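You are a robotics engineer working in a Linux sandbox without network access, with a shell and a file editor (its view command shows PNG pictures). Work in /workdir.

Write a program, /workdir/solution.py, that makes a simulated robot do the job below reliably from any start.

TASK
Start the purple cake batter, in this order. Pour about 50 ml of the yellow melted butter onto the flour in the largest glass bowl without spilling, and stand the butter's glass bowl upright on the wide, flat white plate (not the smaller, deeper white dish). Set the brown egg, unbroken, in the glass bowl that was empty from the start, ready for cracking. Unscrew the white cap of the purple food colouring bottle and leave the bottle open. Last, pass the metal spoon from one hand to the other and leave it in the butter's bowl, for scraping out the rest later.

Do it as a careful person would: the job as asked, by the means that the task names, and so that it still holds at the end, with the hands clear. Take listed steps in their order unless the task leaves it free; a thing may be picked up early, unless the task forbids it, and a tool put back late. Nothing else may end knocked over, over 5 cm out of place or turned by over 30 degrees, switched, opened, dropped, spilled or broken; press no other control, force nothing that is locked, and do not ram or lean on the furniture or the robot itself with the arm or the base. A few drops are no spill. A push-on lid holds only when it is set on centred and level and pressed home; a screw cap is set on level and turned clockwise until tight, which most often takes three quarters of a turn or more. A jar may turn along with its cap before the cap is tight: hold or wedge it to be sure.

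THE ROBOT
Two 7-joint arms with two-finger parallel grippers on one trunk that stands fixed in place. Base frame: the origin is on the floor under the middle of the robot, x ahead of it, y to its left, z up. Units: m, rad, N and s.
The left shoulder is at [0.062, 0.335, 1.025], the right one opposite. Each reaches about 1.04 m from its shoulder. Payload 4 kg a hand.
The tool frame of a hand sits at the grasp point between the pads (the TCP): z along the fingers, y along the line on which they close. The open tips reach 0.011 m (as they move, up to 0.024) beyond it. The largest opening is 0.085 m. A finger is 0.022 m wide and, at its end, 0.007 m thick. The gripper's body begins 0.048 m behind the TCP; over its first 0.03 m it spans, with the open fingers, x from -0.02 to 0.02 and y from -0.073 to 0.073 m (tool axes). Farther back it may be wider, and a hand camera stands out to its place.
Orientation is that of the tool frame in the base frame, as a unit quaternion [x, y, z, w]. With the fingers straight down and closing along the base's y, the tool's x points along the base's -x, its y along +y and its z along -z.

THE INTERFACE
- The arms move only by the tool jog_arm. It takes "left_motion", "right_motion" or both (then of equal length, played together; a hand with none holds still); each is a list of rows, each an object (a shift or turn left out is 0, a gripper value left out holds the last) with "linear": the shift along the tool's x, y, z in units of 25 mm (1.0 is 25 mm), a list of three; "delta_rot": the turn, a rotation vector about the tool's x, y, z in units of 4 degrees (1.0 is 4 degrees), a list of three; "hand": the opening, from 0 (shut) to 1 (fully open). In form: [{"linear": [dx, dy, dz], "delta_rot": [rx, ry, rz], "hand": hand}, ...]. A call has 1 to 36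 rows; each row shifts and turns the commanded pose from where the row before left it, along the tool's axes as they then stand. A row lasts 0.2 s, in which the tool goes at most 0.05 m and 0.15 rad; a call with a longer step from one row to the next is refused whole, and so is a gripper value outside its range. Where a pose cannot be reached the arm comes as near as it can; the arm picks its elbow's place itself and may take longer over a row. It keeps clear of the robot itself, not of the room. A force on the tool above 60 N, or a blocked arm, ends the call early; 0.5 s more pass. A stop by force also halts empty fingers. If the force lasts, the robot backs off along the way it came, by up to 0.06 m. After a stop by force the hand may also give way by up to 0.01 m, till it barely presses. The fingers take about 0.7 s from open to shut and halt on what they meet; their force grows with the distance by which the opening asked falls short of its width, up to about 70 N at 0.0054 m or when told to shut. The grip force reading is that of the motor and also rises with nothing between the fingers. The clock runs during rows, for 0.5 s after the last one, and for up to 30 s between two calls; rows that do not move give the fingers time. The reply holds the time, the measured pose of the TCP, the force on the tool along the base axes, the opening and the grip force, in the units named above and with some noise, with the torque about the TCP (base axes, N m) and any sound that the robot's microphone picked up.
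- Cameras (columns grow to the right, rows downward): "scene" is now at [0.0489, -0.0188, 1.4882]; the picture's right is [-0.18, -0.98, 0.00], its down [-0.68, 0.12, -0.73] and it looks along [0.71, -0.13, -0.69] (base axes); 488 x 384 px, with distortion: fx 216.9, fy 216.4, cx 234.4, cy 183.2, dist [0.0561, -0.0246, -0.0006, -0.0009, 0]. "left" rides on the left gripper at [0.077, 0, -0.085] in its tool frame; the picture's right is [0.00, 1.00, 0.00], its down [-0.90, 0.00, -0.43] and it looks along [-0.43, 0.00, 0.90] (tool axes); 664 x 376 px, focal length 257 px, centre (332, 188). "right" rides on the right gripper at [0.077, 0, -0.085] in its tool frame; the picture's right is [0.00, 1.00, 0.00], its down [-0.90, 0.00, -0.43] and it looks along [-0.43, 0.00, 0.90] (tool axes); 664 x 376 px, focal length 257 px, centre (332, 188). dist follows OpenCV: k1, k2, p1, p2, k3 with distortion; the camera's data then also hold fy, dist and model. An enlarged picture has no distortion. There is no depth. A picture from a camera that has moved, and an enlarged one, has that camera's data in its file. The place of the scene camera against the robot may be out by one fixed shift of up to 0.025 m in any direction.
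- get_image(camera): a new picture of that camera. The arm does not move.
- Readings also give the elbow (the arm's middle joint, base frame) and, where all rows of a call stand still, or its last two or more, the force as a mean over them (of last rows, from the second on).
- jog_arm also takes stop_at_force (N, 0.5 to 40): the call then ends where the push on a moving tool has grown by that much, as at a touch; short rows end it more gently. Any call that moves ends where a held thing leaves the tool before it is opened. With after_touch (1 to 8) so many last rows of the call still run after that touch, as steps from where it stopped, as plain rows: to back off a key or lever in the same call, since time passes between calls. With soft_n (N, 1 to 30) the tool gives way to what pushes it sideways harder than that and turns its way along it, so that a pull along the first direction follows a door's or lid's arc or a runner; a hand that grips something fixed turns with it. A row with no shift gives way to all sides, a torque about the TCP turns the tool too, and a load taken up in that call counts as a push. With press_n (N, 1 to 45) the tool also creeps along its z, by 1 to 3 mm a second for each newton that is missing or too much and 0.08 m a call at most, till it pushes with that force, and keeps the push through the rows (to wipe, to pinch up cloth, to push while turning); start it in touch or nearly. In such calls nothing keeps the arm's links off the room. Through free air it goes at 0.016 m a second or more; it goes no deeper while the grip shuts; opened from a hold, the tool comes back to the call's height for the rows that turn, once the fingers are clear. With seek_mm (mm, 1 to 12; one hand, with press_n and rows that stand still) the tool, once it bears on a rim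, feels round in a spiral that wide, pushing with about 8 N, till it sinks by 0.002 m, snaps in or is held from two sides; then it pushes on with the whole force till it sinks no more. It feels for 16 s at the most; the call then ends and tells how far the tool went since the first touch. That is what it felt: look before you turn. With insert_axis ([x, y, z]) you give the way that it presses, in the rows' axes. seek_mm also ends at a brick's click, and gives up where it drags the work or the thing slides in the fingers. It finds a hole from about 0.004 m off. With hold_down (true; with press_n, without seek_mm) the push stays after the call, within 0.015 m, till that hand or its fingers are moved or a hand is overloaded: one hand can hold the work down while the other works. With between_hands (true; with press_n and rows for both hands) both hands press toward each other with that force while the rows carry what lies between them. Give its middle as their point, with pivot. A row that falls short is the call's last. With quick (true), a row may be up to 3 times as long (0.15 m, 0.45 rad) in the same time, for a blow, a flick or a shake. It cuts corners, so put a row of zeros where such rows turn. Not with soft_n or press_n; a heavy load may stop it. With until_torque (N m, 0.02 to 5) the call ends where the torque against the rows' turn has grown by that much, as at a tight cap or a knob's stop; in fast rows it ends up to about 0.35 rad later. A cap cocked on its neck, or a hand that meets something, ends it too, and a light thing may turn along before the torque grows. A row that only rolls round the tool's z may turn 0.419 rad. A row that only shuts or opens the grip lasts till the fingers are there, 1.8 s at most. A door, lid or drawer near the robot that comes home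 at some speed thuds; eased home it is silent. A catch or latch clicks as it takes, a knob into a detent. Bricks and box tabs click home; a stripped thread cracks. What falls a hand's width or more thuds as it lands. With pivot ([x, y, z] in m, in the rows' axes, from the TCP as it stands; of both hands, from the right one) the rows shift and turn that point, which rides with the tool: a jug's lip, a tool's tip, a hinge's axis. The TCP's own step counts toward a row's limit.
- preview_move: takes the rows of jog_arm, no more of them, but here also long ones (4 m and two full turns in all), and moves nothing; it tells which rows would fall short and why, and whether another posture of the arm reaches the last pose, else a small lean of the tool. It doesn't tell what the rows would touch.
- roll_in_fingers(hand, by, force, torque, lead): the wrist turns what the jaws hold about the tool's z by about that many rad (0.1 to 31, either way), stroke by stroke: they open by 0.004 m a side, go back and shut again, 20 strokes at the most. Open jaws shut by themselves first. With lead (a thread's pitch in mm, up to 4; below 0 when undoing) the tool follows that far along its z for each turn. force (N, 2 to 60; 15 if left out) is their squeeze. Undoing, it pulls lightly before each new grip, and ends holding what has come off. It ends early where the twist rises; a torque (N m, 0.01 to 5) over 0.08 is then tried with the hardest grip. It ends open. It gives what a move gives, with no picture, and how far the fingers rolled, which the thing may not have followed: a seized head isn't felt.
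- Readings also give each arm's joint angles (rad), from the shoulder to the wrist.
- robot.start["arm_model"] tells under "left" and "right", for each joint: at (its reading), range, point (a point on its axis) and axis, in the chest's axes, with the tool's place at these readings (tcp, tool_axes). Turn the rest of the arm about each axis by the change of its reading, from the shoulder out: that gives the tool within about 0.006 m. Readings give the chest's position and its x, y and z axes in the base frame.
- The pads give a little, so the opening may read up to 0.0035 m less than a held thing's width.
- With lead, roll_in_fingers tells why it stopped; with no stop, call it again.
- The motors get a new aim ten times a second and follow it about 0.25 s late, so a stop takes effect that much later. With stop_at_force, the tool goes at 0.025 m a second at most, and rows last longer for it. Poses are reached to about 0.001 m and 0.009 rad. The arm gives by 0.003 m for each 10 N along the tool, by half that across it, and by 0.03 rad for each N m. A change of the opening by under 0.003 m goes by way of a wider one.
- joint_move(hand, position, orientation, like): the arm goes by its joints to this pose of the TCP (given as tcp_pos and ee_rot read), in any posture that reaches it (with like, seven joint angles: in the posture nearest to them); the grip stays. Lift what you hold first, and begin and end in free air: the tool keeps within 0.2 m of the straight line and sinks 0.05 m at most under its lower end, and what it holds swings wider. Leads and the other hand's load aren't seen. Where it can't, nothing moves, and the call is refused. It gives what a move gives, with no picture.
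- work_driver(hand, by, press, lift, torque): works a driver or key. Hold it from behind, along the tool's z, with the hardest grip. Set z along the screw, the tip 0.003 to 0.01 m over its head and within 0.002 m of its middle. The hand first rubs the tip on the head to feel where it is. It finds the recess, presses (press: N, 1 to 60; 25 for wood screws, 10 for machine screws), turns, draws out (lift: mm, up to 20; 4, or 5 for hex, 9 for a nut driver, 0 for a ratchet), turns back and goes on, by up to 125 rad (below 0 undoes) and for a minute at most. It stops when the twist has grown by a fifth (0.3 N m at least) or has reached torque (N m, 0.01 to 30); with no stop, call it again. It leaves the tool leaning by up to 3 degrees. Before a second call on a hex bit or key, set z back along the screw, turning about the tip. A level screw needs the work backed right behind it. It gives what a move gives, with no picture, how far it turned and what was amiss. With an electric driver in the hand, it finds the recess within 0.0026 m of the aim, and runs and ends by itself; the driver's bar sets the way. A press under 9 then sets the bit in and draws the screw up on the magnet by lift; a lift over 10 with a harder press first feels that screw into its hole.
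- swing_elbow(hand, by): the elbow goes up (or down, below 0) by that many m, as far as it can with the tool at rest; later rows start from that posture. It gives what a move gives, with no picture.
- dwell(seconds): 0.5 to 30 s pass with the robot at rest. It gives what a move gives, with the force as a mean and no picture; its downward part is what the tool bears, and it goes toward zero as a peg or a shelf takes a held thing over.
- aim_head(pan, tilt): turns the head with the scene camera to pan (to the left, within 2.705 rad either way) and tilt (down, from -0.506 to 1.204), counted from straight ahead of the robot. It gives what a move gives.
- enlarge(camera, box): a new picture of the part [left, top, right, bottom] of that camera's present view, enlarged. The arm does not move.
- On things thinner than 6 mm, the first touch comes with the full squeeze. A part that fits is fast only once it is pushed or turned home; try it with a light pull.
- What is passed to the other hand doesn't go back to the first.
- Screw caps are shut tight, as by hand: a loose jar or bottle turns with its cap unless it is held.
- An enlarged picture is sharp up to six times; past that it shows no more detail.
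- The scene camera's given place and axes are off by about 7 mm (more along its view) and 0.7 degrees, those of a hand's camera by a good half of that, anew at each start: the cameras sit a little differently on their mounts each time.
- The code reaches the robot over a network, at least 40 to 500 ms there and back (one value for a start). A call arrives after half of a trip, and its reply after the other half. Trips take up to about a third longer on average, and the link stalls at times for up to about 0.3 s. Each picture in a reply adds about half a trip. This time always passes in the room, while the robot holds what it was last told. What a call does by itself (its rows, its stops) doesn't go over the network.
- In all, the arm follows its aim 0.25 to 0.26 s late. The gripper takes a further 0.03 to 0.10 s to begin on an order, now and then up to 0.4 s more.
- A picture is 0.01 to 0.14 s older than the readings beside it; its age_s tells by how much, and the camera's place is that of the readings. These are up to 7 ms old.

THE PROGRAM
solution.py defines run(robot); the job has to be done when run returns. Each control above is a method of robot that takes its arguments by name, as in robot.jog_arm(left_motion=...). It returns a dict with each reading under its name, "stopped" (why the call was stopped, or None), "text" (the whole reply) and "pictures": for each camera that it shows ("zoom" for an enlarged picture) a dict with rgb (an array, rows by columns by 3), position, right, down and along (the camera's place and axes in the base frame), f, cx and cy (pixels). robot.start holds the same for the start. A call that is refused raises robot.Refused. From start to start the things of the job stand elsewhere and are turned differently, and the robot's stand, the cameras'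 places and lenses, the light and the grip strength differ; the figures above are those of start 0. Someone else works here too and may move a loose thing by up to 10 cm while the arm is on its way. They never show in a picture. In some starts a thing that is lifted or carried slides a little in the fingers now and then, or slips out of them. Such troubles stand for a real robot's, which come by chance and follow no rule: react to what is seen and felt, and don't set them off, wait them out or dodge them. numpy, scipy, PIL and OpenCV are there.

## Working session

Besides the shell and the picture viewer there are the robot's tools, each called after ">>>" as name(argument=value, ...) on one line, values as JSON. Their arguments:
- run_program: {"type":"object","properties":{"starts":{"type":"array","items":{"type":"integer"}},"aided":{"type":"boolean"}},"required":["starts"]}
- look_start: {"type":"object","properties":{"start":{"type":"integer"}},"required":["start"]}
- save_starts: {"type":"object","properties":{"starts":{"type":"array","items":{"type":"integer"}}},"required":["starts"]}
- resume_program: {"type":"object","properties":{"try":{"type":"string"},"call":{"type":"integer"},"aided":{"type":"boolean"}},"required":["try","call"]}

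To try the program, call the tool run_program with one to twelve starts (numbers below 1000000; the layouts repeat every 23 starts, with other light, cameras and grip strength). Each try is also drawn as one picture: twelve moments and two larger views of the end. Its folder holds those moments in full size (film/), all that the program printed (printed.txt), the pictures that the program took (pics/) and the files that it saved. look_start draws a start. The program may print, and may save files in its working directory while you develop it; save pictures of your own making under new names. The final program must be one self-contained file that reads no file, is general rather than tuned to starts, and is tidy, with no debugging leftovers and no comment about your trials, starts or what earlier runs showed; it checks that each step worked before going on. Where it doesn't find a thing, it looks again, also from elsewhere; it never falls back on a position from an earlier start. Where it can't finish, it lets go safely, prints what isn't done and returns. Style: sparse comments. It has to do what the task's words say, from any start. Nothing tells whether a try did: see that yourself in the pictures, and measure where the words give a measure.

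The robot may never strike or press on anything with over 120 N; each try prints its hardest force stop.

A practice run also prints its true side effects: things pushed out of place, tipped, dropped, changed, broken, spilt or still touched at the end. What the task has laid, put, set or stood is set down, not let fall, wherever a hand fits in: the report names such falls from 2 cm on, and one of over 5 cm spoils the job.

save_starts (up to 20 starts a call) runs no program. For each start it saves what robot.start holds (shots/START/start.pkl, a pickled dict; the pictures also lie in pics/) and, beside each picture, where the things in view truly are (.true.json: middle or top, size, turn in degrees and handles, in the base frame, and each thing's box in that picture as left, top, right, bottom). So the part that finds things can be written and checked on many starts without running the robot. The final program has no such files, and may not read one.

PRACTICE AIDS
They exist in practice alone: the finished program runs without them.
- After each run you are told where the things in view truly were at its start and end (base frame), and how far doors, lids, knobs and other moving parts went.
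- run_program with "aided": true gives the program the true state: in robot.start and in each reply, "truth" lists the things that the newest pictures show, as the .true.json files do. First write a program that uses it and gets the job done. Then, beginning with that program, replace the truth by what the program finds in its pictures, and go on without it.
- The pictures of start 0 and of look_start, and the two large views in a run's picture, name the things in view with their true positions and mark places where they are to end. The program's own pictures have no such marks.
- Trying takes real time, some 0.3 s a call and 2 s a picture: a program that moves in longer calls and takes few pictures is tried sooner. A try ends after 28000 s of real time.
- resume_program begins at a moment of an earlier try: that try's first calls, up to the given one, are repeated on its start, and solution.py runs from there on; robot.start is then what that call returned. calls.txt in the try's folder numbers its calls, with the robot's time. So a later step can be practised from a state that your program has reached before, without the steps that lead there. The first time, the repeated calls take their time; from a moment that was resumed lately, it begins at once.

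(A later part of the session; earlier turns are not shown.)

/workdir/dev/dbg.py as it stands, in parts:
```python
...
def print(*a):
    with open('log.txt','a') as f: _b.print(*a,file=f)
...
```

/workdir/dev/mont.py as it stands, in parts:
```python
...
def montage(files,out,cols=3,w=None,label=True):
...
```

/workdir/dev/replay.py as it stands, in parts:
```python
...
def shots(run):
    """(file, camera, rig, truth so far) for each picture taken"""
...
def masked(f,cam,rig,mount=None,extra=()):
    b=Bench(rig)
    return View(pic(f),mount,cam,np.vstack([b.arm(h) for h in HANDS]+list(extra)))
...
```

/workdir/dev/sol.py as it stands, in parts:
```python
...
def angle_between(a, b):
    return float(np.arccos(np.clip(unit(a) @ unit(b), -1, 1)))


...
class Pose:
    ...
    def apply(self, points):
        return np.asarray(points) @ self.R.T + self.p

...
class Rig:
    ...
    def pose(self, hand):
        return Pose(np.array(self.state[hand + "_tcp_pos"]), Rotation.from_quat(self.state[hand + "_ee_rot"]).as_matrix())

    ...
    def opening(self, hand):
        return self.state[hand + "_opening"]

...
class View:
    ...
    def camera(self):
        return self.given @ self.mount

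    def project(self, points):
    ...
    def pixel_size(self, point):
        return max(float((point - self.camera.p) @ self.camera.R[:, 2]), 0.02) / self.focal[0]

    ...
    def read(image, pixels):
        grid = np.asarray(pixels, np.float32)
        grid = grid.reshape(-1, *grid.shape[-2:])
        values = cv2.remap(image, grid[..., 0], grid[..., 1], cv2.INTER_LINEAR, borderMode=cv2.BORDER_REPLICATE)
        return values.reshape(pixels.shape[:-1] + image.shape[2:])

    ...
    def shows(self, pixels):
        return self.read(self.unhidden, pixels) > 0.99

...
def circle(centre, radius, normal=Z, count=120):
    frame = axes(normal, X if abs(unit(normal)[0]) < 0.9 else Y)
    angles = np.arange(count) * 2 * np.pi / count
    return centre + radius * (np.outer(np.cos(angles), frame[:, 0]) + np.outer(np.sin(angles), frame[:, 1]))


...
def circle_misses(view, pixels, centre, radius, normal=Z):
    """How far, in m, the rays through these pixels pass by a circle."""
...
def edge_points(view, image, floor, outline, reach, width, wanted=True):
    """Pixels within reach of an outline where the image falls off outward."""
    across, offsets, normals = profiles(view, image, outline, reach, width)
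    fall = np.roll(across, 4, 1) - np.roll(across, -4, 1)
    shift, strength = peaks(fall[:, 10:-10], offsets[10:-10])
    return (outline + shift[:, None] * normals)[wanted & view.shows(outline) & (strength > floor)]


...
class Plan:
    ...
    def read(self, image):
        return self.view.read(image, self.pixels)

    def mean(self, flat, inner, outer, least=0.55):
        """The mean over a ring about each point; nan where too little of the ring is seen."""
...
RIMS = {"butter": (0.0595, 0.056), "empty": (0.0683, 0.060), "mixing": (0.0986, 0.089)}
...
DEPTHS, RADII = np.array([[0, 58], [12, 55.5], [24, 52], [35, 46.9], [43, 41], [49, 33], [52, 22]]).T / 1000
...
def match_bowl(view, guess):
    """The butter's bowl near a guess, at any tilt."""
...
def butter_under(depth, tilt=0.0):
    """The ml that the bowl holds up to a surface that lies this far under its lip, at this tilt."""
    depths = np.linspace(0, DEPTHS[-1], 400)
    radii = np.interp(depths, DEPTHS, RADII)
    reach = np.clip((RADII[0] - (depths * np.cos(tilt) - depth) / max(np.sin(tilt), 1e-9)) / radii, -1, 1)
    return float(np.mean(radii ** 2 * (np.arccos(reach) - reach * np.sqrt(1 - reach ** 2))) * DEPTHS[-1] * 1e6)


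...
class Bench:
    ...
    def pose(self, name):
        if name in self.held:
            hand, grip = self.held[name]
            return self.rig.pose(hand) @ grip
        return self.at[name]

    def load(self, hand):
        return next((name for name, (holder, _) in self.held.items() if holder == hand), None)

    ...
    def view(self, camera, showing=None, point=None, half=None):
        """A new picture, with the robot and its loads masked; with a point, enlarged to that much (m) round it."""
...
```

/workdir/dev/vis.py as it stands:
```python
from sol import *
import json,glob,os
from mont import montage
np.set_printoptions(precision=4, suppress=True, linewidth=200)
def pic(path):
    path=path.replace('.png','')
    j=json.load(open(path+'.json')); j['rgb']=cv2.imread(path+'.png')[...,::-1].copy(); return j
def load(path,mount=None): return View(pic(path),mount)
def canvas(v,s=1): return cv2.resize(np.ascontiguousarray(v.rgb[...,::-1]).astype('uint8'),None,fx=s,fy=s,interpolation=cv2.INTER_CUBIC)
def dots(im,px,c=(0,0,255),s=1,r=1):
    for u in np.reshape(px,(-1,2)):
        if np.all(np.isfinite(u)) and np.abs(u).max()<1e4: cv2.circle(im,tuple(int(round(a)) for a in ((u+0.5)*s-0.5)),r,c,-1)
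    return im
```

```bash
cd /workdir; ls runs/009_start1/pics | grep png | tail -40 | tr '\n' ' '; cat dev/mont.py; cat dev/replay.py; head -30 runs/009_start1/log.txt | cut -c1-200; tail -20 runs/009_start1/calls.txt | cut -c1-150
```

```text
067_right.png 068_zoom.png 069_zoom.png 072_right.png 073_zoom.png 081_right.png 082_right.png 083_zoom.png 084_zoom.png 086_right.png 087_right.png 094_right.png 098_zoom.png 100_left.png 102_left.png 105_left.png 107_left.png 109_left.png 111_left.png 114_left.png 117_zoom.png 118_left.png 119_zoom.png 120_zoom.png 121_zoom.png 123_zoom.png 124_left.png 126_zoom.png 127_zoom.png 128_zoom.png 130_zoom.png 131_left.png 132_zoom.png 133_zoom.png 134_zoom.png 136_zoom.png 137_left.png 139_zoom.png 140_zoom.png 141_zoom.png import cv2,numpy as np,sys
def montage(files,out,cols=3,w=None,label=True):
    ims=[cv2.imread(f) if isinstance(f,str) else f for f in files]
    W=w or max(i.shape[1] for i in ims)
    ims2=[]
    for f,i in zip(files,ims):
        s=W/i.shape[1]
        j=cv2.resize(i,None,fx=s,fy=s,interpolation=cv2.INTER_AREA if s<1 else cv2.INTER_CUBIC) if abs(s-1)>1e-6 else i.copy()
        if label and isinstance(f,str): cv2.putText(j,'/'.join(f.replace('/pics','').split('/')[-2:]),(3,12),0,0.4,(0,0,255),1)
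        ims2.append(j)
    rows=[]
    for r in range(0,len(ims2),cols):
        row=ims2[r:r+cols];H=max(i.shape[0] for i in row)
        c=np.zeros((H,W*cols,3),np.uint8)
        for k,i in enumerate(row): c[:i.shape[0],k*W:k*W+min(W,i.shape[1])]=i[:,:W]
        rows.append(c)
    cv2.imwrite(out,np.vstack(rows))
if __name__=='__main__':
    montage(sys.argv[3:],'dev/m.png',int(sys.argv[1]),int(sys.argv[2]) or None)
# recorded runs: pictures with the robot's state at that moment
from vis import *
import pickle
class Dummy:
    class Refused(Exception): pass
    def __init__(self,start): self.start=start
START=pickle.load(open('/workdir/shots/0/start.pkl','rb'))
def calls(run):
    f=open(run+'/calls.pkl','rb')
    while True:
        try: yield pickle.load(f)
        except EOFError: return
def shots(run):
    """(file, camera, rig, truth so far) for each picture taken"""
    rig=Rig(Dummy(START)); T={}
    files=[f for f in sorted(glob.glob(run+'/pics/*.png')) if not os.path.basename(f).startswith('000_')]
    k=0
    for n,a,r in calls(run):
        rig.state.update(r)
        for t in r.get('truth',[]): T[t['name']]=t
        if n in('get_image','enlarge'):
            if k<len(files): yield files[k],a['camera'],rig,dict(T)
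            k+=1
def masked(f,cam,rig,mount=None,extra=()):
    b=Bench(rig)
    return View(pic(f),mount,cam,np.vstack([b.arm(h) for h in HANDS]+list(extra)))
def tint(v,s=1):
    im=canvas(v,s); m=cv2.resize(v.unhidden,None,fx=s,fy=s)<0.5
    cs,_=cv2.findContours(m.astype('uint8'),cv2.RETR_LIST,cv2.CHAIN_APPROX_NONE); cv2.drawContours(im,cs,-1,(0,0,255),1); return im
N={'butter':'glass butter bowl','empty':'spare glass bowl','mixing':'large glass mixing bowl','plate':'side plate','egg':'egg','bottle':'food colouring bottle','spoon':'spoon','cap':'bottle cap'}
if __name__=='__main__':
    ims=[tint(masked(f,cam,rig)) for f,cam,rig,T in shots('../runs/008_start3')]
    ims.append(next(tint(masked(f,cam,rig)) for f,cam,rig,T in shots('../runs/008_start1')))
    montage(ims[:12],'m.png',3,600)
=== survey t=0.0 call 0 22:14:07
PLAN left 1 1 2.5 swing
PLAN right 1 1 2.5 swing
PLAN left 4 4 0.0 1
PLAN left 4 4 0.0 1
PLAN left 4 4 0.0 1
PLAN left 1 1 0.0 1
PLAN right 4 4 0.0 1
PLAN right 4 4 0.0 1
PLAN right 4 4 0.0 1
PLAN right 1 1 0.0 1
  t=66.0 pic28 note plate scene True at [ 0.499  -0.4247  0.8596] yaw 0 tilt 0.0 ERR [ 0.   1.3 -0.4] true [0.499, -0.426, 0.86] yaw -15.0 tilt 0
  t=66.0 pic28 note butter scene True at [ 0.7332 -0.361   0.8781] yaw 0 tilt 0.0 ERR [0.2 0.  0.1] true [0.733, -0.361, 0.878] yaw 156.0 tilt 0
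  t=66.0 pic28 note empty scene True at [0.7463 0.3947 0.8796] yaw 0 tilt 0.0 ERR [ 1.3 -0.3 -0.4] true [0.745, 0.395, 0.88] yaw -94.0 tilt 0
  t=66.0 pic28 note mixing scene True at [0.8013 0.0011 0.8946] yaw 0 tilt 0.0 ERR [ 1.3  0.1 -0.4] true [0.8, 0.001, 0.895] yaw -90.0 tilt 0
  t=66.0 pic28 note egg scene True at [0.5522 0.2976 0.8776] yaw 0 tilt 0.0 ERR [ 1.2  0.6 -0.4] true [0.551, 0.297, 0.878] yaw -4.0 tilt 0
  t=66.0 pic28 note bottle scene True at [0.6503 0.0601 0.8976] yaw 0 tilt 0.0 ERR [ 1.3  0.1 -0.4] true [0.649, 0.06, 0.898] yaw -39.0 tilt 0
  t=66.0 pic28 note spoon scene True at [ 0.4218 -0.0921  0.8586] yaw -3 tilt 0.0 ERR [ 2.8  0.9 -0.4] true [0.419, -0.093, 0.859] yaw -3.0 tilt 0
=== pour_butter t=66.0 call 28 22:16:00
[29 grip] t=81.7 right p=[0.2999, -0.5487, 1.2016] q=[-1.307, -0.154, -0.316, 1.534, -0.234, 1.522, 0.668] F=[-0.4, 0.6, -0.9] T=[-0.05, -0.04, 0.03] open=0.0355 gf=0.2 stop=None
  t=81.7 pic30 note butter scene True at [ 0.7334 -0.361   0.8781] yaw 0 tilt 0.0 ERR [ 0.4 -0.   0.1] true [0.733, -0.361, 0.878] yaw 156.0 tilt 0
PLAN right 18 4 0.0 1
  t=85.9 pic32 note butter right True at [ 0.7335 -0.3605  0.8781] yaw 0 tilt 0.0 ERR [0.5 0.5 0.1] true [0.733, -0.361, 0.878] yaw 156.0 tilt 0
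TAKE butter 0.12 True 0.0005 0.001
  t=88.6 pic34 note butter right True at [ 0.7333 -0.3605  0.8781] yaw 0 tilt 0.0 ERR [0.3 0.5 0.1] true [0.733, -0.361, 0.878] yaw 156.0 tilt 0
TAKE butter 0.06 True 0.0002 0.0
[35 jog] t=92.7 right p=[0.7311, -0.4191, 0.908] q=[-0.541, 0.82, -0.52, 1.293, 0.108, 0.723, 0.073] F=[-0.7, 0.1, 0.0] T=[-0.02, 0.0, 0.0] open=0.0355 gf=0.1 stop=None
  t=92.7 pic36 note butter right True at [ 0.7333 -0.3604  0.8781] yaw 0 tilt 0.0 ERR [0.3 0.6 0.1] true [0.733, -0.361, 0.878] yaw 156.0 tilt 0
TAKE butter 0 True 0.0001 0.0
[37 grip] t=94.8 right p=[0.7311, -0.419, 0.9078] q=[-0.543, 0.82, -0.522, 1.295, 0.106, 0.719, 0.075] F=[-1.5, 1.0, -0.4] T=[0.1, -0.07, 0.02] open=0.0057 gf=71.3 stop=None
106 208.2 s enlarge
107 211.7 s jog_arm
108 211.9 s enlarge
109 212.7 s get_image
110 213.1 s enlarge
111 213.5 s enlarge
112 213.8 s enlarge
113 217.2 s jog_arm
114 217.4 s enlarge
115 218.2 s get_image
116 218.6 s enlarge
117 219.0 s enlarge
118 219.4 s enlarge
119 222.9 s jog_arm
120 224.4 s jog_arm
121 227.2 s jog_arm
122 229.7 s jog_arm
123 231.0 s jog_arm
124 233.0 s jog_arm
125 236.2 s jog_arm
```

```bash
cd /workdir; P=runs/009_start1/pics; python3 dev/mont.py 3 620 $P/098_zoom.png $P/114_left.png $P/117_zoom.png $P/118_left.png $P/119_zoom.png $P/120_zoom.png
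```

```text
(no output)
```

View /workdir/dev/m.png

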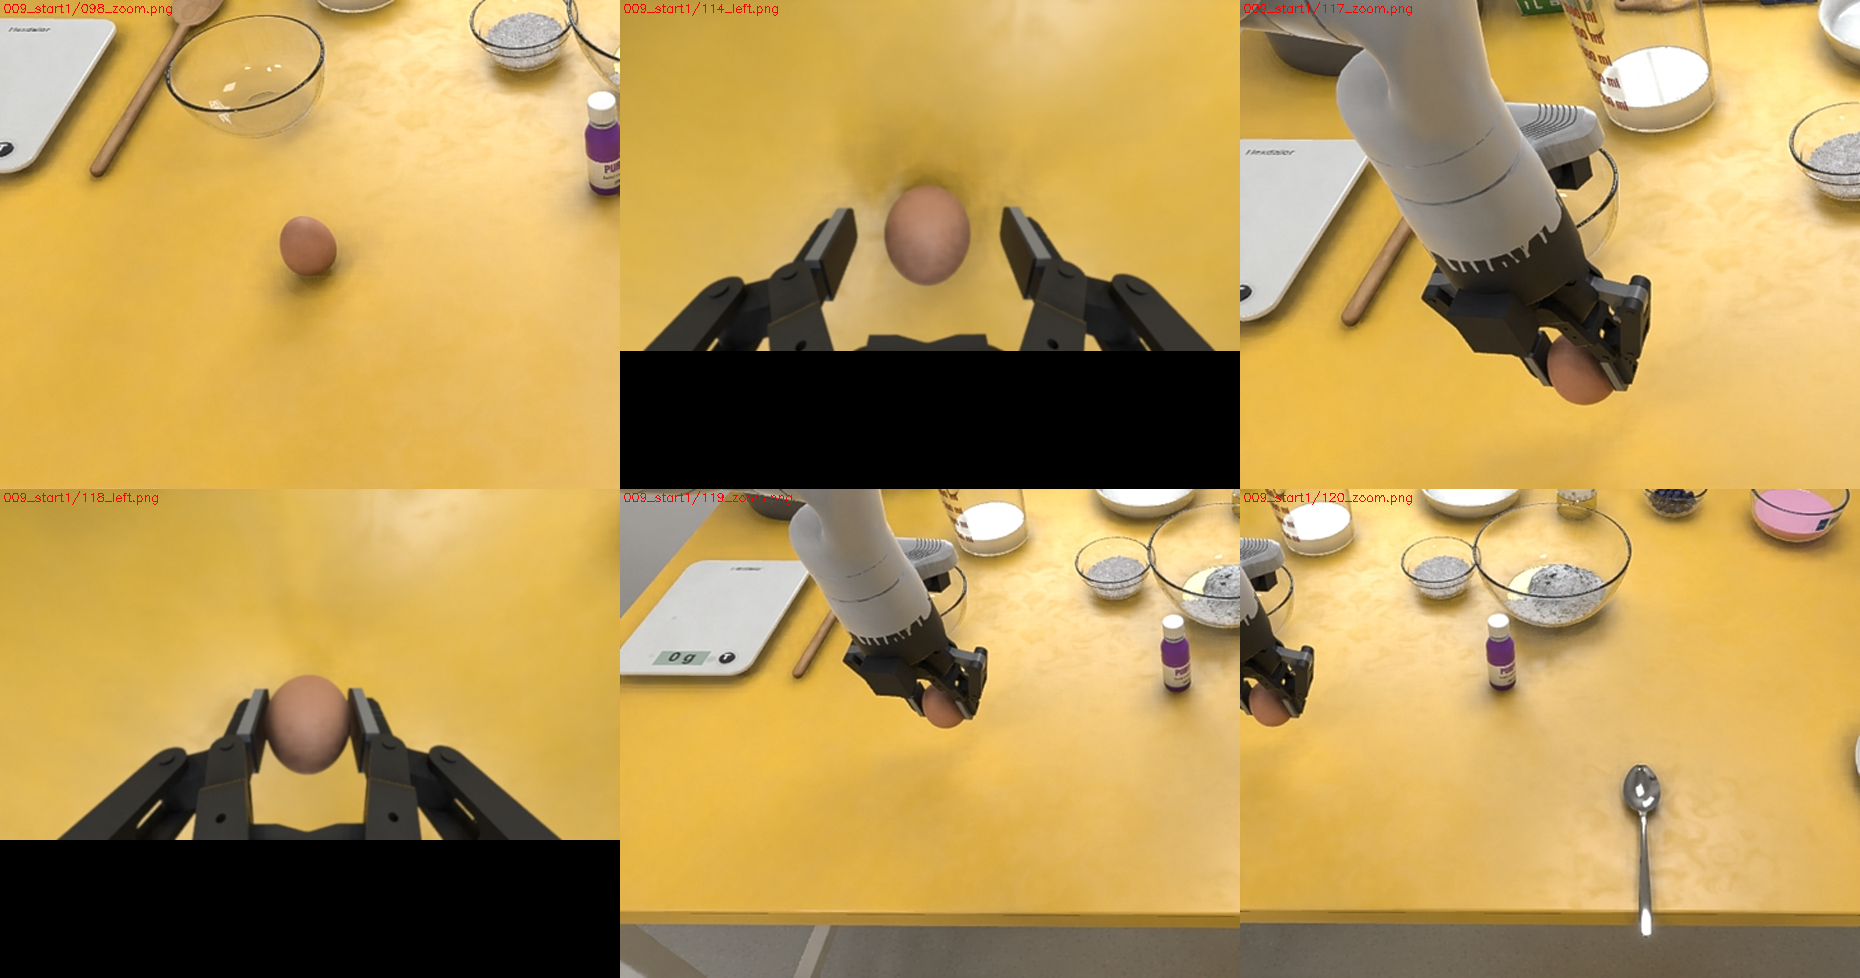

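```bash
cd /workdir; sed -n '/=== set_egg/,$p' runs/009_start2/log.txt | cut -c1-230 | head -150
```

```text
=== set_egg t=135.5 call 65 22:21:00
[66 grip] t=136.5 left p=[0.3007, 0.5495, 1.1985] q=[-0.595, -0.164, 0.241, 1.559, -0.115, 1.485, 0.532] F=[-0.7, -0.4, 0.8] T=[0.02, 0.02, 0.0] open=0.0753 gf=0.1 stop=None
  t=136.5 pic67 note egg scene True at [0.4522 0.0201 0.8784] yaw 0 tilt 0.0 ERR [0.2 0.1 0.4] true [0.452, 0.02, 0.878] yaw -113.0 tilt 0
PLAN left 27 4 0.0 1
  t=141.5 pic69 note egg left True at [0.4528 0.019  0.8784] yaw 0 tilt 0.0 ERR [ 0.8 -1.   0.4] true [0.452, 0.02, 0.878] yaw -113.0 tilt 0
TAKE egg 0.12 True 0.0013 0.001
  t=143.3 pic71 note egg left True at [0.4528 0.0193 0.8784] yaw 0 tilt 0.0 ERR [ 0.8 -0.7  0.4] true [0.452, 0.02, 0.878] yaw -113.0 tilt 0
TAKE egg 0.06 True 0.0003 0.0
[72 jog] t=146.5 left p=[0.4521, 0.0197, 0.8874] q=[0.297, 0.592, -0.557, 1.712, 0.433, 0.803, -0.36] F=[0.6, 1.0, 0.8] T=[-0.01, -0.03, 0.0] open=0.0753 gf=0.1 stop=None
  t=146.5 pic73 note egg left True at [0.4529 0.0189 0.8784] yaw 0 tilt 0.0 ERR [ 0.9 -1.1  0.4] true [0.452, 0.02, 0.878] yaw -113.0 tilt 0
TAKE egg 0 True 0.0004 0.0
[74 grip] t=149.1 left p=[0.4522, 0.0188, 0.8879] q=[0.298, 0.592, -0.555, 1.71, 0.433, 0.803, -0.361] F=[0.5, 0.4, 2.7] T=[0.02, -0.01, -0.01] open=0.0415 gf=7.1 stop=None
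  t=150.7 pic76 note empty scene True at [0.6657 0.3046 0.8804] yaw 0 tilt 0.0 ERR [ 0.7 -0.4  0.4] true [0.665, 0.305, 0.88] yaw 38.0 tilt 0
PLAN left 11 4 0.06 3
  t=155.5 pic78 note empty left True at [0.6654 0.3048 0.8804] yaw 0 tilt 0.0 ERR [ 0.4 -0.2  0.4] true [0.665, 0.305, 0.88] yaw 38.0 tilt 0
PUT egg (0.0002824349698007337, 0.002823190692321878)
[79 jog] t=159.5 left p=[0.6644, 0.3052, 0.9049] q=[-0.297, 0.81, -0.578, 1.236, 0.367, 1.08, 0.419] F=[0.1, 0.5, 0.1] T=[-0.02, 0.01, 0.0] open=0.0415 gf=7.0 stop=None
[80 jog] t=162.0 left p=[0.6655, 0.3056, 0.8923] q=[-0.295, 0.824, -0.571, 1.251, 0.372, 1.052, 0.417] F=[0.4, 0.9, -0.4] T=[-0.04, 0.0, 0.0] open=0.0415 gf=6.9 stop=stopped in row 10 (left hand): the force on the tool changed by 
TOUCH True 0.0003988478700984732 stopped in row 10 (left hand): the force on the tool changed by as much as was asked; the commanded pose now lies on the row's line, as far along as the tool got
[81 grip] t=163.1 left p=[0.6655, 0.3056, 0.8923] q=[-0.295, 0.824, -0.571, 1.251, 0.372, 1.052, 0.417] F=[-0.7, -0.6, 0.2] T=[-0.02, -0.03, 0.03] open=0.0549 gf=0.1 stop=None
[83 grip] t=166.1 left p=[0.6563, 0.3129, 0.9717] q=[-0.312, 0.731, -0.595, 1.157, 0.321, 1.227, 0.457] F=[0.4, 0.6, -0.8] T=[-0.02, 0.01, 0.01] open=0.085 gf=0.0 stop=None
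  t=166.1 pic84 note empty left True at [0.6652 0.3044 0.8804] yaw 0 tilt 0.0 ERR [ 0.2 -0.6  0.4] true [0.665, 0.305, 0.88] yaw 38.0 tilt 0
  t=166.1 pic85 note egg left True at [0.6656 0.3155 0.8784] yaw 0 tilt 0.0 ERR [ 0.6 -2.5 -2.6] true [0.665, 0.318, 0.881] yaw -120.0 tilt 24
PLAN left 1 1 0.0 1
=== open_bottle t=170.8 call 86 22:21:58
  t=170.8 pic87 note bottle scene True at [ 0.6204 -0.079   0.8984] yaw 0 tilt 0.0 ERR [0.4 0.  0.4] true [0.62, -0.079, 0.898] yaw 10.0 tilt 0
[88 grip] t=172.0 left p=[0.2994, 0.5493, 1.1986] q=[-1.162, -0.159, -0.194, 1.555, -0.218, 1.496, 0.656] F=[0.1, 1.1, 0.7] T=[0.01, -0.01, 0.0] open=0.0706 gf=0.0 stop=None
  t=172.0 pic89 note bottle scene True at [ 0.6204 -0.0791  0.8984] yaw 0 tilt 0.0 ERR [ 0.4 -0.1  0.4] true [0.62, -0.079, 0.898] yaw 10.0 tilt 0
PLAN left 24 10 0.33 3
  t=178.3 pic91 note bottle left True at [ 0.6206 -0.0794  0.8984] yaw 0 tilt 0.0 ERR [ 0.6 -0.4  0.4] true [0.62, -0.079, 0.898] yaw 10.0 tilt 0
TAKE bottle 0.1 True 0.0004 0.0
  t=180.0 pic93 note bottle left True at [ 0.6204 -0.079   0.8984] yaw 0 tilt 0.0 ERR [0.4 0.  0.4] true [0.62, -0.079, 0.898] yaw 10.0 tilt 0
TAKE bottle 0.06 True 0.0005 0.0
[94 jog] t=183.5 left p=[0.6188, -0.0701, 0.9037] q=[-0.188, 1.173, -0.675, 1.576, -1.433, 0.71, 2.653] F=[0.1, -0.4, 0.3] T=[0.02, 0.01, -0.01] open=0.0706 gf=0.0 stop=None
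  t=183.5 pic95 note bottle left True at [ 0.6199 -0.0786  0.8984] yaw 0 tilt 0.0 ERR [-0.1  0.4  0.4] true [0.62, -0.079, 0.898] yaw 10.0 tilt 0
TAKE bottle 0 True 0.0007 0.0
[96 grip] t=185.2 left p=[0.6188, -0.0697, 0.9036] q=[-0.188, 1.173, -0.675, 1.578, -1.433, 0.71, 2.655] F=[-0.1, 0.3, -0.1] T=[0.01, 0.0, -0.01] open=0.0328 gf=69.8 stop=None
[97 grip] t=186.2 right p=[0.2988, -0.5506, 1.1997] q=[-2.548, 0.356, -2.136, 1.524, 0.255, 1.508, 0.152] F=[-0.4, -0.3, 0.4] T=[0.0, 0.02, -0.01] open=0.0399 gf=0.0 stop=None
PLAN right 12 12 -2.97 1
[99 jog] t=193.1 right p=[0.6202, -0.0779, 0.9583] q=[-2.503, -0.867, -2.475, 0.906, -0.492, 1.496, -2.393] F=[-0.8, 0.6, -0.3] T=[-0.02, 0.0, 0.02] open=0.0399 gf=0.1 stop=None
[100 grip] t=194.3 right p=[0.6206, -0.0784, 0.9585] q=[-2.505, -0.864, -2.475, 0.913, -0.497, 1.491, -2.389] F=[1.7, -1.6, 0.0] T=[-0.03, -0.06, -0.02] open=0.0236 gf=70.0 stop=None
[102 grip] t=199.3 right p=[0.6198, -0.0785, 0.9595] q=[-2.532, -0.857, -2.548, 0.897, -0.44, 1.494, -0.684] F=[0.6, -0.5, 0.7] T=[0.03, -0.03, 0.03] open=0.0381 gf=0.0 stop=None
[104 grip] t=204.1 right p=[0.6208, -0.0787, 0.9586] q=[-2.428, -0.923, -2.229, 0.901, -0.677, 1.559, -2.313] F=[0.0, -1.2, 1.1] T=[-0.01, 0.03, 0.02] open=0.0234 gf=69.8 stop=None
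[106 jog] t=209.6 right p=[0.6206, -0.0789, 0.9625] q=[-2.527, -0.853, -2.534, 0.901, -0.447, 1.492, -0.672] F=[0.8, 0.0, -1.6] T=[-0.02, -0.06, -0.02] open=0.0234 gf=69.5 stop=stopped in row 5 (right hand): the force on the tool 
[107 grip] t=210.6 right p=[0.6216, -0.0788, 0.9626] q=[-2.529, -0.857, -2.534, 0.894, -0.449, 1.496, -0.672] F=[1.0, 0.2, -0.7] T=[-0.01, -0.01, -0.02] open=0.0381 gf=0.1 stop=None
[109 grip] t=215.4 right p=[0.62, -0.0786, 0.9604] q=[-2.423, -0.927, -2.211, 0.897, -0.689, 1.569, -2.314] F=[1.8, -1.0, 0.2] T=[-0.03, -0.05, 0.0] open=0.0232 gf=69.9 stop=None
[111 jog] t=221.4 right p=[0.6199, -0.0777, 0.9724] q=[-2.527, -0.852, -2.522, 0.874, -0.456, 1.525, -0.675] F=[1.1, -0.7, 1.6] T=[0.01, -0.04, -0.03] open=0.0232 gf=69.7 stop=None
=== lay_cap t=222.6 call 113 22:23:37
PLAN right 24 15 4.91 3
PUT cap (0.0, 0.0)
[115 jog] t=228.1 right p=[0.6707, -0.1652, 0.8874] q=[-2.658, -0.976, -2.456, 0.935, -0.565, 1.389, -0.461] F=[1.2, 0.0, 0.5] T=[0.01, 0.01, 0.01] open=0.0232 gf=70.1 stop=None
[116 jog] t=230.8 right p=[0.671, -0.1647, 0.874] q=[-2.662, -0.986, -2.475, 0.951, -0.559, 1.358, -0.463] F=[-0.2, 0.9, 1.1] T=[0.0, 0.01, -0.01] open=0.0232 gf=69.8 stop=stopped in row 10 (right hand): the force on the tool chan
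TOUCH True -0.0009444499854206478 stopped in row 10 (right hand): the force on the tool changed by as much as was asked; the commanded pose now lies on the row's line, as far along as the tool got
[117 grip] t=232.4 right p=[0.6711, -0.1647, 0.874] q=[-2.662, -0.986, -2.475, 0.951, -0.559, 1.358, -0.463] F=[0.1, -0.2, -0.1] T=[0.03, 0.02, -0.01] open=0.0451 gf=0.0 stop=None
PLAN right 1 1 0.02 1
[120 grip] t=239.4 left p=[0.6193, -0.0702, 0.9065] q=[-0.188, 1.171, -0.677, 1.576, -1.433, 0.712, 2.649] F=[-0.2, -0.3, -0.7] T=[-0.04, 0.02, 0.0] open=0.0705 gf=0.2 stop=None
  t=241.2 pic122 note bottle left True at [ 0.6213 -0.0787  0.8984] yaw 0 tilt 0.0 ERR [0.3 0.3 0.4] true [0.621, -0.079, 0.898] yaw 11.0 tilt 0
PLAN left 1 1 0.05 3
=== pass_spoon t=247.1 call 123 22:24:12
[124 grip] t=248.7 left p=[0.2993, 0.5521, 1.2014] q=[-1.127, -0.145, -0.164, 1.534, -0.209, 1.513, 0.646] F=[0.0, 0.0, 0.0] T=[0.02, -0.03, -0.01] open=0.0349 gf=0.0 stop=None
  t=248.7 pic125 note spoon scene True at [0.4752 0.1963 0.8594] yaw -132 tilt 0.0 ERR [ 0.2 -0.7  0.4] true [0.475, 0.197, 0.859] yaw -132.0 tilt 0
PLAN left 6 4 0.0 1
  t=255.1 pic128 note spoon left True at [0.4743 0.1947 0.8594] yaw -133 tilt 0.0 ERR [-0.7 -2.3  0.4] true [0.475, 0.197, 0.859] yaw -132.0 tilt 0
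TAKE spoon 0.12 True 0.0018 0.015
  t=257.1 pic130 note spoon left True at [0.4741 0.1952 0.8594] yaw -133 tilt 0.0 ERR [-0.9 -1.8  0.4] true [0.475, 0.197, 0.859] yaw -132.0 tilt 0
TAKE spoon 0.06 True 0.0004 0.005
[131 jog] t=260.5 left p=[0.4675, 0.1877, 0.8782] q=[-0.147, 0.602, -0.717, 1.796, 0.483, 0.923, 1.531] F=[-0.5, 0.9, 0.3] T=[0.03, 0.0, -0.01] open=0.0349 gf=0.1 stop=None
  t=260.5 pic132 note spoon left True at [0.4745 0.1961 0.8594] yaw -132 tilt 0.0 ERR [-0.5 -0.9  0.4] true [0.475, 0.197, 0.859] yaw -132.0 tilt 0
TAKE spoon 0 True 0.001 0.007
[133 grip] t=262.2 left p=[0.4675, 0.1877, 0.878] q=[-0.147, 0.602, -0.717, 1.798, 0.483, 0.922, 1.529] F=[0.2, 0.9, 0.2] T=[0.02, 0.02, -0.02] open=0.007 gf=68.0 stop=None
[135 grip] t=264.6 right p=[0.3019, -0.5481, 1.2014] q=[-2.574, 0.34, -2.157, 1.524, 0.25, 1.503, 0.155] F=[-0.5, -0.4, -0.8] T=[-0.01, 0.02, 0.01] open=0.0451 gf=0.1 stop=None
PLAN left 24 4 1.04 4
[137 grip] t=274.3 right p=[0.3019, -0.5481, 1.2014] q=[-2.574, 0.34, -2.157, 1.524, 0.25, 1.503, 0.154] F=[0.2, 0.2, -0.1] T=[0.0, 0.02, 0.0] open=0.0451 gf=0.1 stop=None
  t=274.3 pic138 note spoon scene True at [0.4405 0.0013 0.9394] yaw 90 tilt 23.4 ERR [ 0.5 -1.7  1.4] true [0.44, 0.003, 0.938] yaw 89.0 tilt 25
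PLAN right 2 2 0.0 1
  t=278.3 pic140 note spoon scene True at [0.4406 0.0026 0.938 ] yaw 90 tilt 24.2 ERR [ 0.6 -0.4  0. ] true [0.44, 0.003, 0.938] yaw 89.0 tilt 25
TAKE spoon 0.1 True 0.0017 0.014
  t=280.1 pic142 note spoon scene True at [0.4405 0.0022 0.9391] yaw 90 tilt 23.6 ERR [ 0.5 -0.8  1.1] true [0.44, 0.003, 0.938] yaw 89.0 tilt 25
TAKE spoon 0.06 True 0.0007 0.01
[143 jog] t=283.5 right p=[0.4406, -0.0675, 0.9641] q=[-0.82, 1.183, -1.239, 2.058, -0.487, 0.443, 0.443] F=[0.4, -0.1, -0.5] T=[0.04, 0.0, -0.02] open=0.0451 gf=0.0 stop=None
  t=283.5 pic144 note spoon scene True at [0.4405 0.0039 0.9362] yaw 90 tilt 23.9 ERR [ 0.5  0.9 -1.8] true [0.44, 0.003, 0.938] yaw 89.0 tilt 25
TAKE spoon 0 True 0.003 0.006
[145 grip] t=286.0 right p=[0.4407, -0.0686, 0.9637] q=[-0.819, 1.159, -1.234, 2.058, -0.487, 0.447, 0.431] F=[0.2, -0.6, -0.7] T=[-0.56, -0.03, 0.03] open=0.0037 gf=65.3 stop=None
[146 jog] t=287.3 right p=[0.4402, -0.0702, 0.9644] q=[-0.824, 1.161, -1.236, 2.058, -0.487, 0.45, 0.433] F=[-0.4, -1.4, 0.1] T=[-0.28, 0.0, 0.03] open=0.0037 gf=64.8 stop=stopped in row 3 (right hand): the force on the tool chang
[148 grip] t=289.3 left p=[0.4398, 0.0212, 0.9538] q=[0.347, 0.398, -0.124, 1.78, -0.468, 0.822, -1.726] F=[-0.1, -0.7, 0.4] T=[0.01, -0.02, 0.01] open=0.0348 gf=0.1 stop=None
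PLAN left 1 1 0.0 1
=== leave_spoon t=294.5 call 150 22:25:30
  t=294.5 pic151 note spoon scene True at [0.4423 0.0087 0.9396] yaw 86 tilt 22.9 ERR [ 1.3  3.7 -2.4] true [0.441, 0.005, 0.942] yaw 90.0 tilt 22
  t=294.5 pic152 note butter scene False true [0.498, -0.278, 0.885] yaw -51.0 tilt 0
  t=294.5 pic153 note butter right False true [0.498, -0.278, 0.885] yaw -51.0 tilt 0
  t=294.5 pic156 note butter scene False true [0.498, -0.278, 0.885] yaw -51.0 tilt 0
PLAN left 4 4 0.0 1
  t=300.9 pic158 note butter left False true [0.498, -0.278, 0.885] yaw -51.0 tilt 0
PLAN left 4 4 0.0 1
  t=303.7 pic160 note butter left False true [0.498, -0.278, 0.885] yaw -51.0 tilt 0
PLAN left 4 4 0.0 1
  t=306.6 pic162 note butter left False true [0.498, -0.278, 0.885] yaw -51.0 tilt 0
PLAN left 4 4 0.0 1
  t=309.9 pic164 note butter left False true [0.498, -0.278, 0.885] yaw -51.0 tilt 0
PLAN left 1 1 0.0 1
Trying to leave the spoon in the butter's bowl: the butter is not to be seen
=== recover t=312.5 call 165 22:26:11
[166 grip] t=313.5 left p=[0.3023, 0.5498, 1.1998] q=[-0.157, -0.204, 0.559, 1.562, -0.017, 1.478, 0.421] F=[0.5, 0.2, 0.3] T=[0.0, 0.01, -0.01] open=0.0603 gf=0.2 stop=None
  t=313.5 pic167 note spoon scene True at [0.4439 0.0086 0.9396] yaw 87 tilt 22.9 ERR [ 2.9  4.6 -2.4] true [0.441, 0.004, 0.942] yaw 90.0 tilt 22
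=== leave_spoon t=313.5 call 167 22:26:14
  t=313.5 pic168 note spoon scene True at [0.4423 0.0076 0.9399] yaw 86 tilt 22.9 ERR [ 1.3  3.6 -2.1] true [0.441, 0.004, 0.942] yaw 90.0 tilt 22
  t=313.5 pic169 note butter scene False true [0.498, -0.278, 0.885] yaw -51.0 tilt 0
  t=313.5 pic170 note butter right False true [0.498, -0.278, 0.885] yaw -51.0 tilt 0
  t=313.5 pic173 note butter scene False true [0.498, -0.278, 0.885] yaw -51.0 tilt 0
PLAN left 4 4 0.44 1
  t=320.3 pic175 note butter left False true [0.498, -0.278, 0.885] yaw -51.0 tilt 0
PLAN left 4 4 0.67 1
  t=323.1 pic177 note butter left False true [0.498, -0.278, 0.885] yaw -51.0 tilt 0
PLAN left 4 4 0.42 1
  t=326.2 pic179 note butter left False true [0.498, -0.278, 0.885] yaw -51.0 tilt 0
PLAN left 4 4 0.35 1
  t=329.0 pic181 note butter left False true [0.498, -0.278, 0.885] yaw -51.0 tilt 0
PLAN left 1 1 0.7 1
Trying to leave the spoon in the butter's bowl: the butter is not to be seen
=== recover t=331.9 call 182 22:26:53
[183 grip] t=333.1 left p=[0.2999, 0.5504, 1.1995] q=[-0.394, -0.176, 0.393, 1.557, -0.07, 1.485, 0.483] F=[0.0, -0.1, -0.1] T=[-0.01, -0.05, 0.01] open=0.0848 gf=0.0 stop=None
  t=333.1 pic184 note spoon scene True at [0.4428 0.0085 0.9396] yaw 86 tilt 22.9 ERR [ 1.8  4.5 -2.4] true [0.441, 0.004, 0.942] yaw 90.0 tilt 22
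=== leave_spoon t=333.1 call 184 22:26:56
  t=333.1 pic185 note spoon scene True at [0.4422 0.0094 0.9393] yaw 85 tilt 22.9 ERR [ 1.2  5.4 -2.7] true [0.441, 0.004, 0.942] yaw 90.0 tilt 22
  t=333.1 pic186 note butter scene False true [0.498, -0.278, 0.885] yaw -51.0 tilt 0
  t=333.1 pic187 note butter right False true [0.498, -0.278, 0.885] yaw -51.0 tilt 0
  t=333.1 pic190 note butter scene False true [0.498, -0.278, 0.885] yaw -51.0 tilt 0
PLAN left 4 4 0.68 1
  t=340.3 pic192 note butter left False true [0.498, -0.278, 0.885] yaw -51.0 tilt 0
PLAN left 4 4 0.99 1
  t=343.4 pic194 note butter left False true [0.498, -0.278, 0.885] yaw -51.0 tilt 0
PLAN left 4 4 0.52 1
  t=346.6 pic196 note butter left False true [0.498, -0.278, 0.885] yaw -51.0 tilt 0
PLAN left 4 4 0.76 1
  t=349.5 pic198 note butter left False true [0.498, -0.278, 0.885] yaw -51.0 tilt 0
PLAN left 1 1 0.0 1
Trying to leave the spoon in the butter's bowl: the butter is not to be seen
=== recover t=352.1 call 199 22:27:38
[200 grip] t=352.9 left p=[0.3004, 0.5487, 1.2001] q=[-0.452, -0.175, 0.349, 1.555, -0.089, 1.489, 0.504] F=[0.6, 0.1, -0.1] T=[-0.05, 0.0, 0.0] open=0.0848 gf=0.0 stop=None
  t=352.9 pic201 note spoon scene True at [0.4422 0.0085 0.9396] yaw 86 tilt 22.9 ERR [ 1.2  4.5 -2.4] true [0.441, 0.004, 0.942] yaw 90.0 tilt 22
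=== leave_spoon t=352.9 call 201 22:27:41
  t=352.9 pic202 note spoon scene True at [0.442  0.0085 0.9396] yaw 85 tilt 22.9 ERR [ 1.   4.5 -2.4] true [0.441, 0.004, 0.942] yaw 90.0 tilt 22
  t=352.9 pic203 note butter scene False true [0.498, -0.278, 0.885] yaw -51.0 tilt 0
  t=352.9 pic204 note butter right False true [0.498, -0.278, 0.885] yaw -51.0 tilt 0
  t=352.9 pic207 note butter scene False true [0.498, -0.278, 0.885] yaw -51.0 tilt 0
PLAN left 4 4 1.14 1
  t=360.5 pic210 note butter left False true [0.498, -0.278, 0.885] yaw -51.0 tilt 0
PLAN left 4 4 2.23 3
  t=363.5 pic212 note butter left False true [0.498, -0.278, 0.885] yaw -51.0 tilt 0
PLAN left 4 4 1.53 1
```

```bash
cd /workdir; grep -E "GAUGE|STEP|^W|BUTTER" runs/009_start0/log.txt | cut -c1-200; cat dev/e5.py; for s in 2 3; do grep -E "GAUGE|BUTTER|===|Trying|done" runs/009_start$s/log.txt | cut -c1-200 | head -24; done; cat runs/009_start3/printed.txt | tail -20; tail -5 runs/009_start2/log.txt
```

```text
GAUGE [ 0.0006 -0.0001 -0.0352  0.0462] 70 59
BUTTER 75.49359859443985
W [-0.02, 0.03, -2.54]
GAUGE [-0.0012 -0.0001 -0.0379  0.0454] 71 65
BUTTER 67.78307979883436
STEP 44 67.78307979883436 W [0.09, 0.02, -2.28]
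GAUGE [ 0.0001 -0.0002 -0.0409  0.0427] 72 58
BUTTER 45.6150260517242
STEP 49 45.6150260517242 W [0.12, -0.05, -2.26]
GAUGE [ 0.0006  0.0001 -0.044   0.04  ] 74 67
BUTTER 29.417395592899286
STEP 54 29.417395592899286 W [-0.05, 0.06, -2.07]
GAUGE [ 0.0009  0.0002 -0.0447  0.0374] 75 61
BUTTER 20.22423335048493
STEP 59 20.22423335048493 W [-0.07, 0.1, -2.08]
def stepwise(self):
    bench=self.bench; hand=self.hold_bowl(); rest=bench.pose('butter').p
    left=self.butter_left(hand); print('W',self.rig.call('dwell',seconds=8)[hand+'_mean force'])
    for a in (44,49,54,59):
        self.tip(hand,deg(a),deg(20))
        yaw=bearing(self.rig.pose(hand).R[:,0])
        self.planner.go(hand,[(0,[self.bowl_facing(hand,rest+0.03*Z,yaw)@bench.held['butter'][1].inverse()])])
        try: left=self.butter_left(hand)
        except Trouble as e: print(e)
        bench.view('scene','butter',bench.pose('butter').p+0.02*Z,0.075)
        print('STEP',a,left,'W',self.rig.call('dwell',seconds=8)[hand+'_mean force'])
_run=run
def run(robot):
    T={t['name']:t for t in robot.start['truth']}
    if T['egg']['centre'][0]==0.562:
        job=Job(robot); job.survey(); stepwise(job); job.stand_bowl()
    else: _run(robot)
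=== survey t=0.0 call 0 22:14:06
=== pour_butter t=66.4 call 28 22:16:04
GAUGE [ 0.0001 -0.0001 -0.0348  0.0466] 69 53
BUTTER 79.01453987163289
GAUGE [ 0.0027 -0.0001 -0.0395  0.0409] 71 52
BUTTER 32.76178733776626
=== stand_bowl t=119.6 call 54 22:20:29
=== set_egg t=135.5 call 65 22:21:00
=== open_bottle t=170.8 call 86 22:21:58
=== lay_cap t=222.6 call 113 22:23:37
=== pass_spoon t=247.1 call 123 22:24:12
=== leave_spoon t=294.5 call 150 22:25:30
Trying to leave the spoon in the butter's bowl: the butter is not to be seen
=== recover t=312.5 call 165 22:26:11
=== leave_spoon t=313.5 call 167 22:26:14
Trying to leave the spoon in the butter's bowl: the butter is not to be seen
=== recover t=331.9 call 182 22:26:53
=== leave_spoon t=333.1 call 184 22:26:56
Trying to leave the spoon in the butter's bowl: the butter is not to be seen
=== recover t=352.1 call 199 22:27:38
=== leave_spoon t=352.9 call 201 22:27:41
Trying to leave the spoon in the butter's bowl: the butter is not to be seen
=== recover t=372.3 call 217 22:28:24
=== give_up t=373.1 call 219 22:28:27
=== survey t=0.0 call 0 22:14:07
=== pour_butter t=65.3 call 26 22:16:03
GAUGE [ 0.0004 -0.     -0.0356  0.0469] 71 53
BUTTER 81.69364771883224
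GAUGE [ 0.0037 -0.0003 -0.0356  0.0402] 73 52
BUTTER 30.07481068714111
=== stand_bowl t=127.4 call 53 22:20:38
=== set_egg t=147.3 call 65 22:21:13
=== open_bottle t=186.9 call 86 22:22:20
=== lay_cap t=244.9 call 113 22:24:05
=== pass_spoon t=272.9 call 124 22:24:49
=== leave_spoon t=321.3 call 150 22:26:13
All done.
[240 jog] t=412.2 right p=[0.4881, 0.0159, 0.9333] q=[-0.569, 1.288, -1.216, 1.911, -0.503, 0.302, 0.456] F=[0.1, 0.3, -1.1] T=[-0.05, -0.01, 0.02] open=0.0037 gf=65.1 stop=None
[241 jog] t=416.0 right p=[0.4886, 0.0153, 0.907] q=[-0.567, 1.353, -1.197, 1.909, -0.48, 0.276, 0.49] F=[-0.4, -0.5, 0.3] T=[0.04, -0.02, 0.02] open=0.0037 gf=64.9 stop=None
TOUCH False -0.014098297384427916 None
The right hand could not be cleared: the spoon could not be set down
Not done: leave the spoon in the butter's bowl
```

View /workdir/runs/009_start3/film.png

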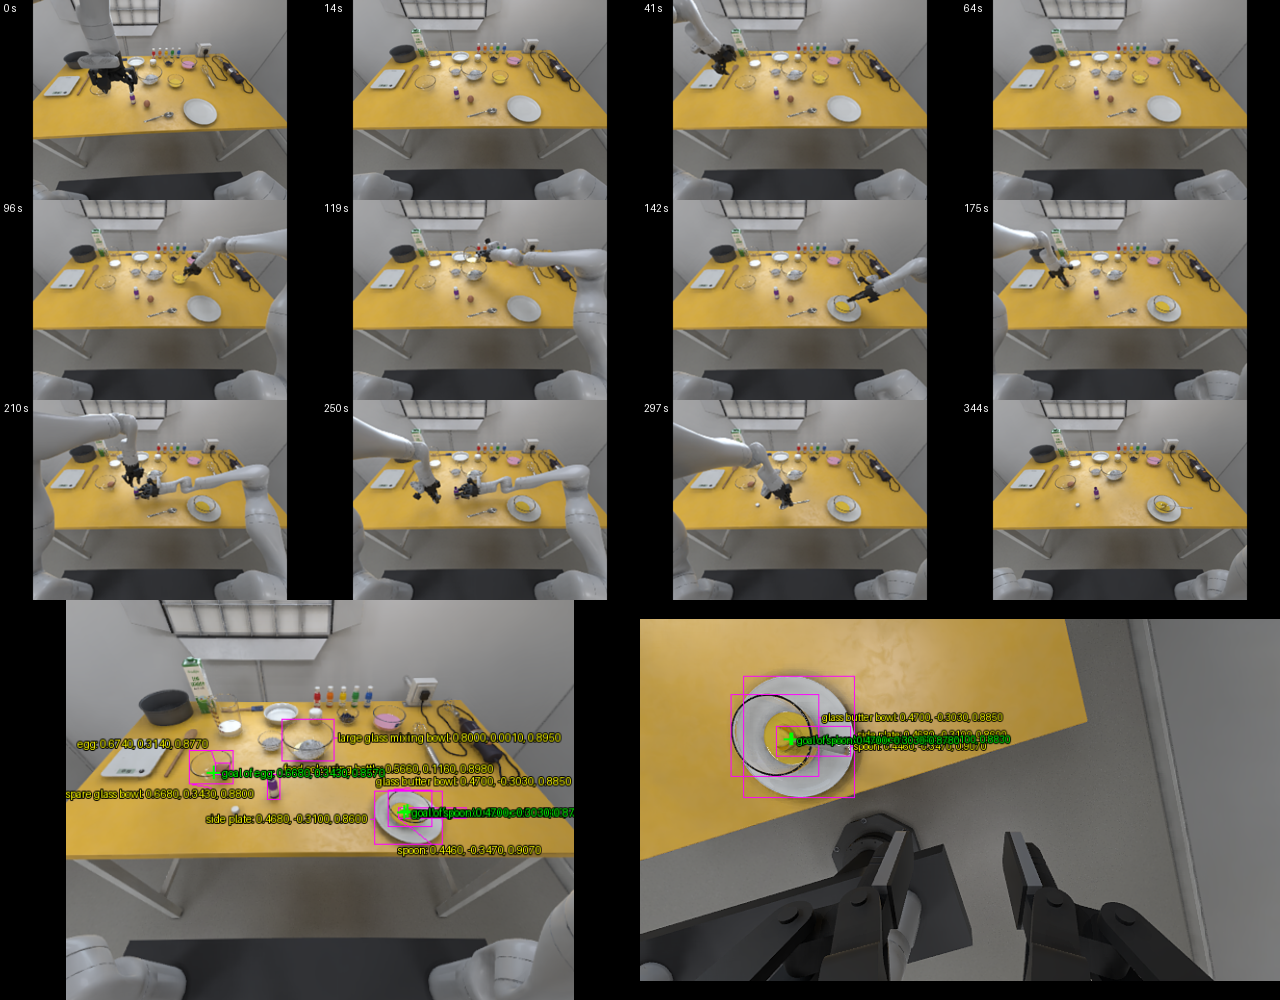

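```bash
cd /workdir/dev; cat > t7.py <<'EOF'
from replay import *
def P(v): return Pose(np.array(v[0]),np.array(v[1]))
def gauge_shots(run):
    S=pickle.load(open(run+'/state_stand_bowl.pkl','rb')); mount=P(S['mounts']['right']); grip=P(S['held']['butter'][1])
    last=None
    for k,(f,cam,rig,T) in enumerate(shots(run)):
        if cam!='right' or rig.opening('right')>0.01: last=None if cam=='right' else last; continue
        v=masked(f,cam,rig,mount)
        if 'zoom' in f:
            if last is not None: yield f,v,last,T
        else:
            m=match_bowl(v,rig.pose('right')@grip); last=m and m[1]
def fits(view,bowl):
    rim = bowl.apply(RIMS["butter"][1] * Z)
    def step_at(depth):
        inner, outer = (view.project(circle(rim - depth * Z, np.interp(depth, DEPTHS, RADII) + by)) for by in (-0.0012, 0.0012))
        return np.mean(np.clip(view.read(view.red, outer) - view.read(view.red, inner), 0, 0.08) * view.shows(outer))
    depth = max(np.arange(0.02, DEPTHS[-1], 0.0003), key=step_at)
    x = np.array([0, 0, depth])
    S=lambda x:(rim+x*[1,1,-1],np.interp(x[2],DEPTHS,RADII))
    for reach in (0.004, 0.002):
        scale, outline = view.pixel_size(S(x)[0]), view.project(circle(*S(x)))
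        pixels = edge_points(view, -view.red, 0.025, outline, reach / scale, max(0.0004 / scale, 1))
        fit = least_squares(lambda v: circle_misses(view, pixels, *S(v)), x, loss="cauchy", f_scale=reach / 8)
        x = fit.x
    return x,S(x),pixels,np.sum(np.abs(fit.fun)<0.0005)
if __name__=='__main__':
    ims=[]
    for run in sys.argv[1:]:
        for f,v,b,T in gauge_shots('../runs/'+run):
            x,s,px,n=fits(v,b); loc=b.R.T@np.array([x[0],x[1],0])
            print(f[-24:],'tilt %.1f'%np.degrees(angle_between(b.R[:,2],Z)),T['glass butter bowl']['tilt'],'x',np.round(1000*x,1),'r %.1f'%(1000*s[1]),n,len(px),'ml %.1f'%butter_under(x[2]),'cam',np.round(1000*(v.camera.p-s[0])))
            im=canvas(v,1)
            for p in px: cv2.circle(im,tuple(int(round(c)) for c in p),1,(255,0,0),-1)
            ims.append(im)
    montage(ims[:12],'m.png',4,460)
EOF
python3 t7.py 009_start0 009_start1 009_start2 009_start3; cp m.png m1.png; cd ..; ls runs/009_start2/pics | grep png | sed -n 68,76p
```

```text
193_left.png
196_zoom.png
197_zoom.png
198_zoom.png
199_right.png
200_zoom.png
201_zoom.png
202_zoom.png
205_left.pngTraceback (most recent call last):
  File "/workdir/dev/t7.py", line 29, in <module>
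    for run in sys.argv[1:]:
               ^^^
NameError: name 'sys' is not defined. Did you forget to import 'sys'?
```

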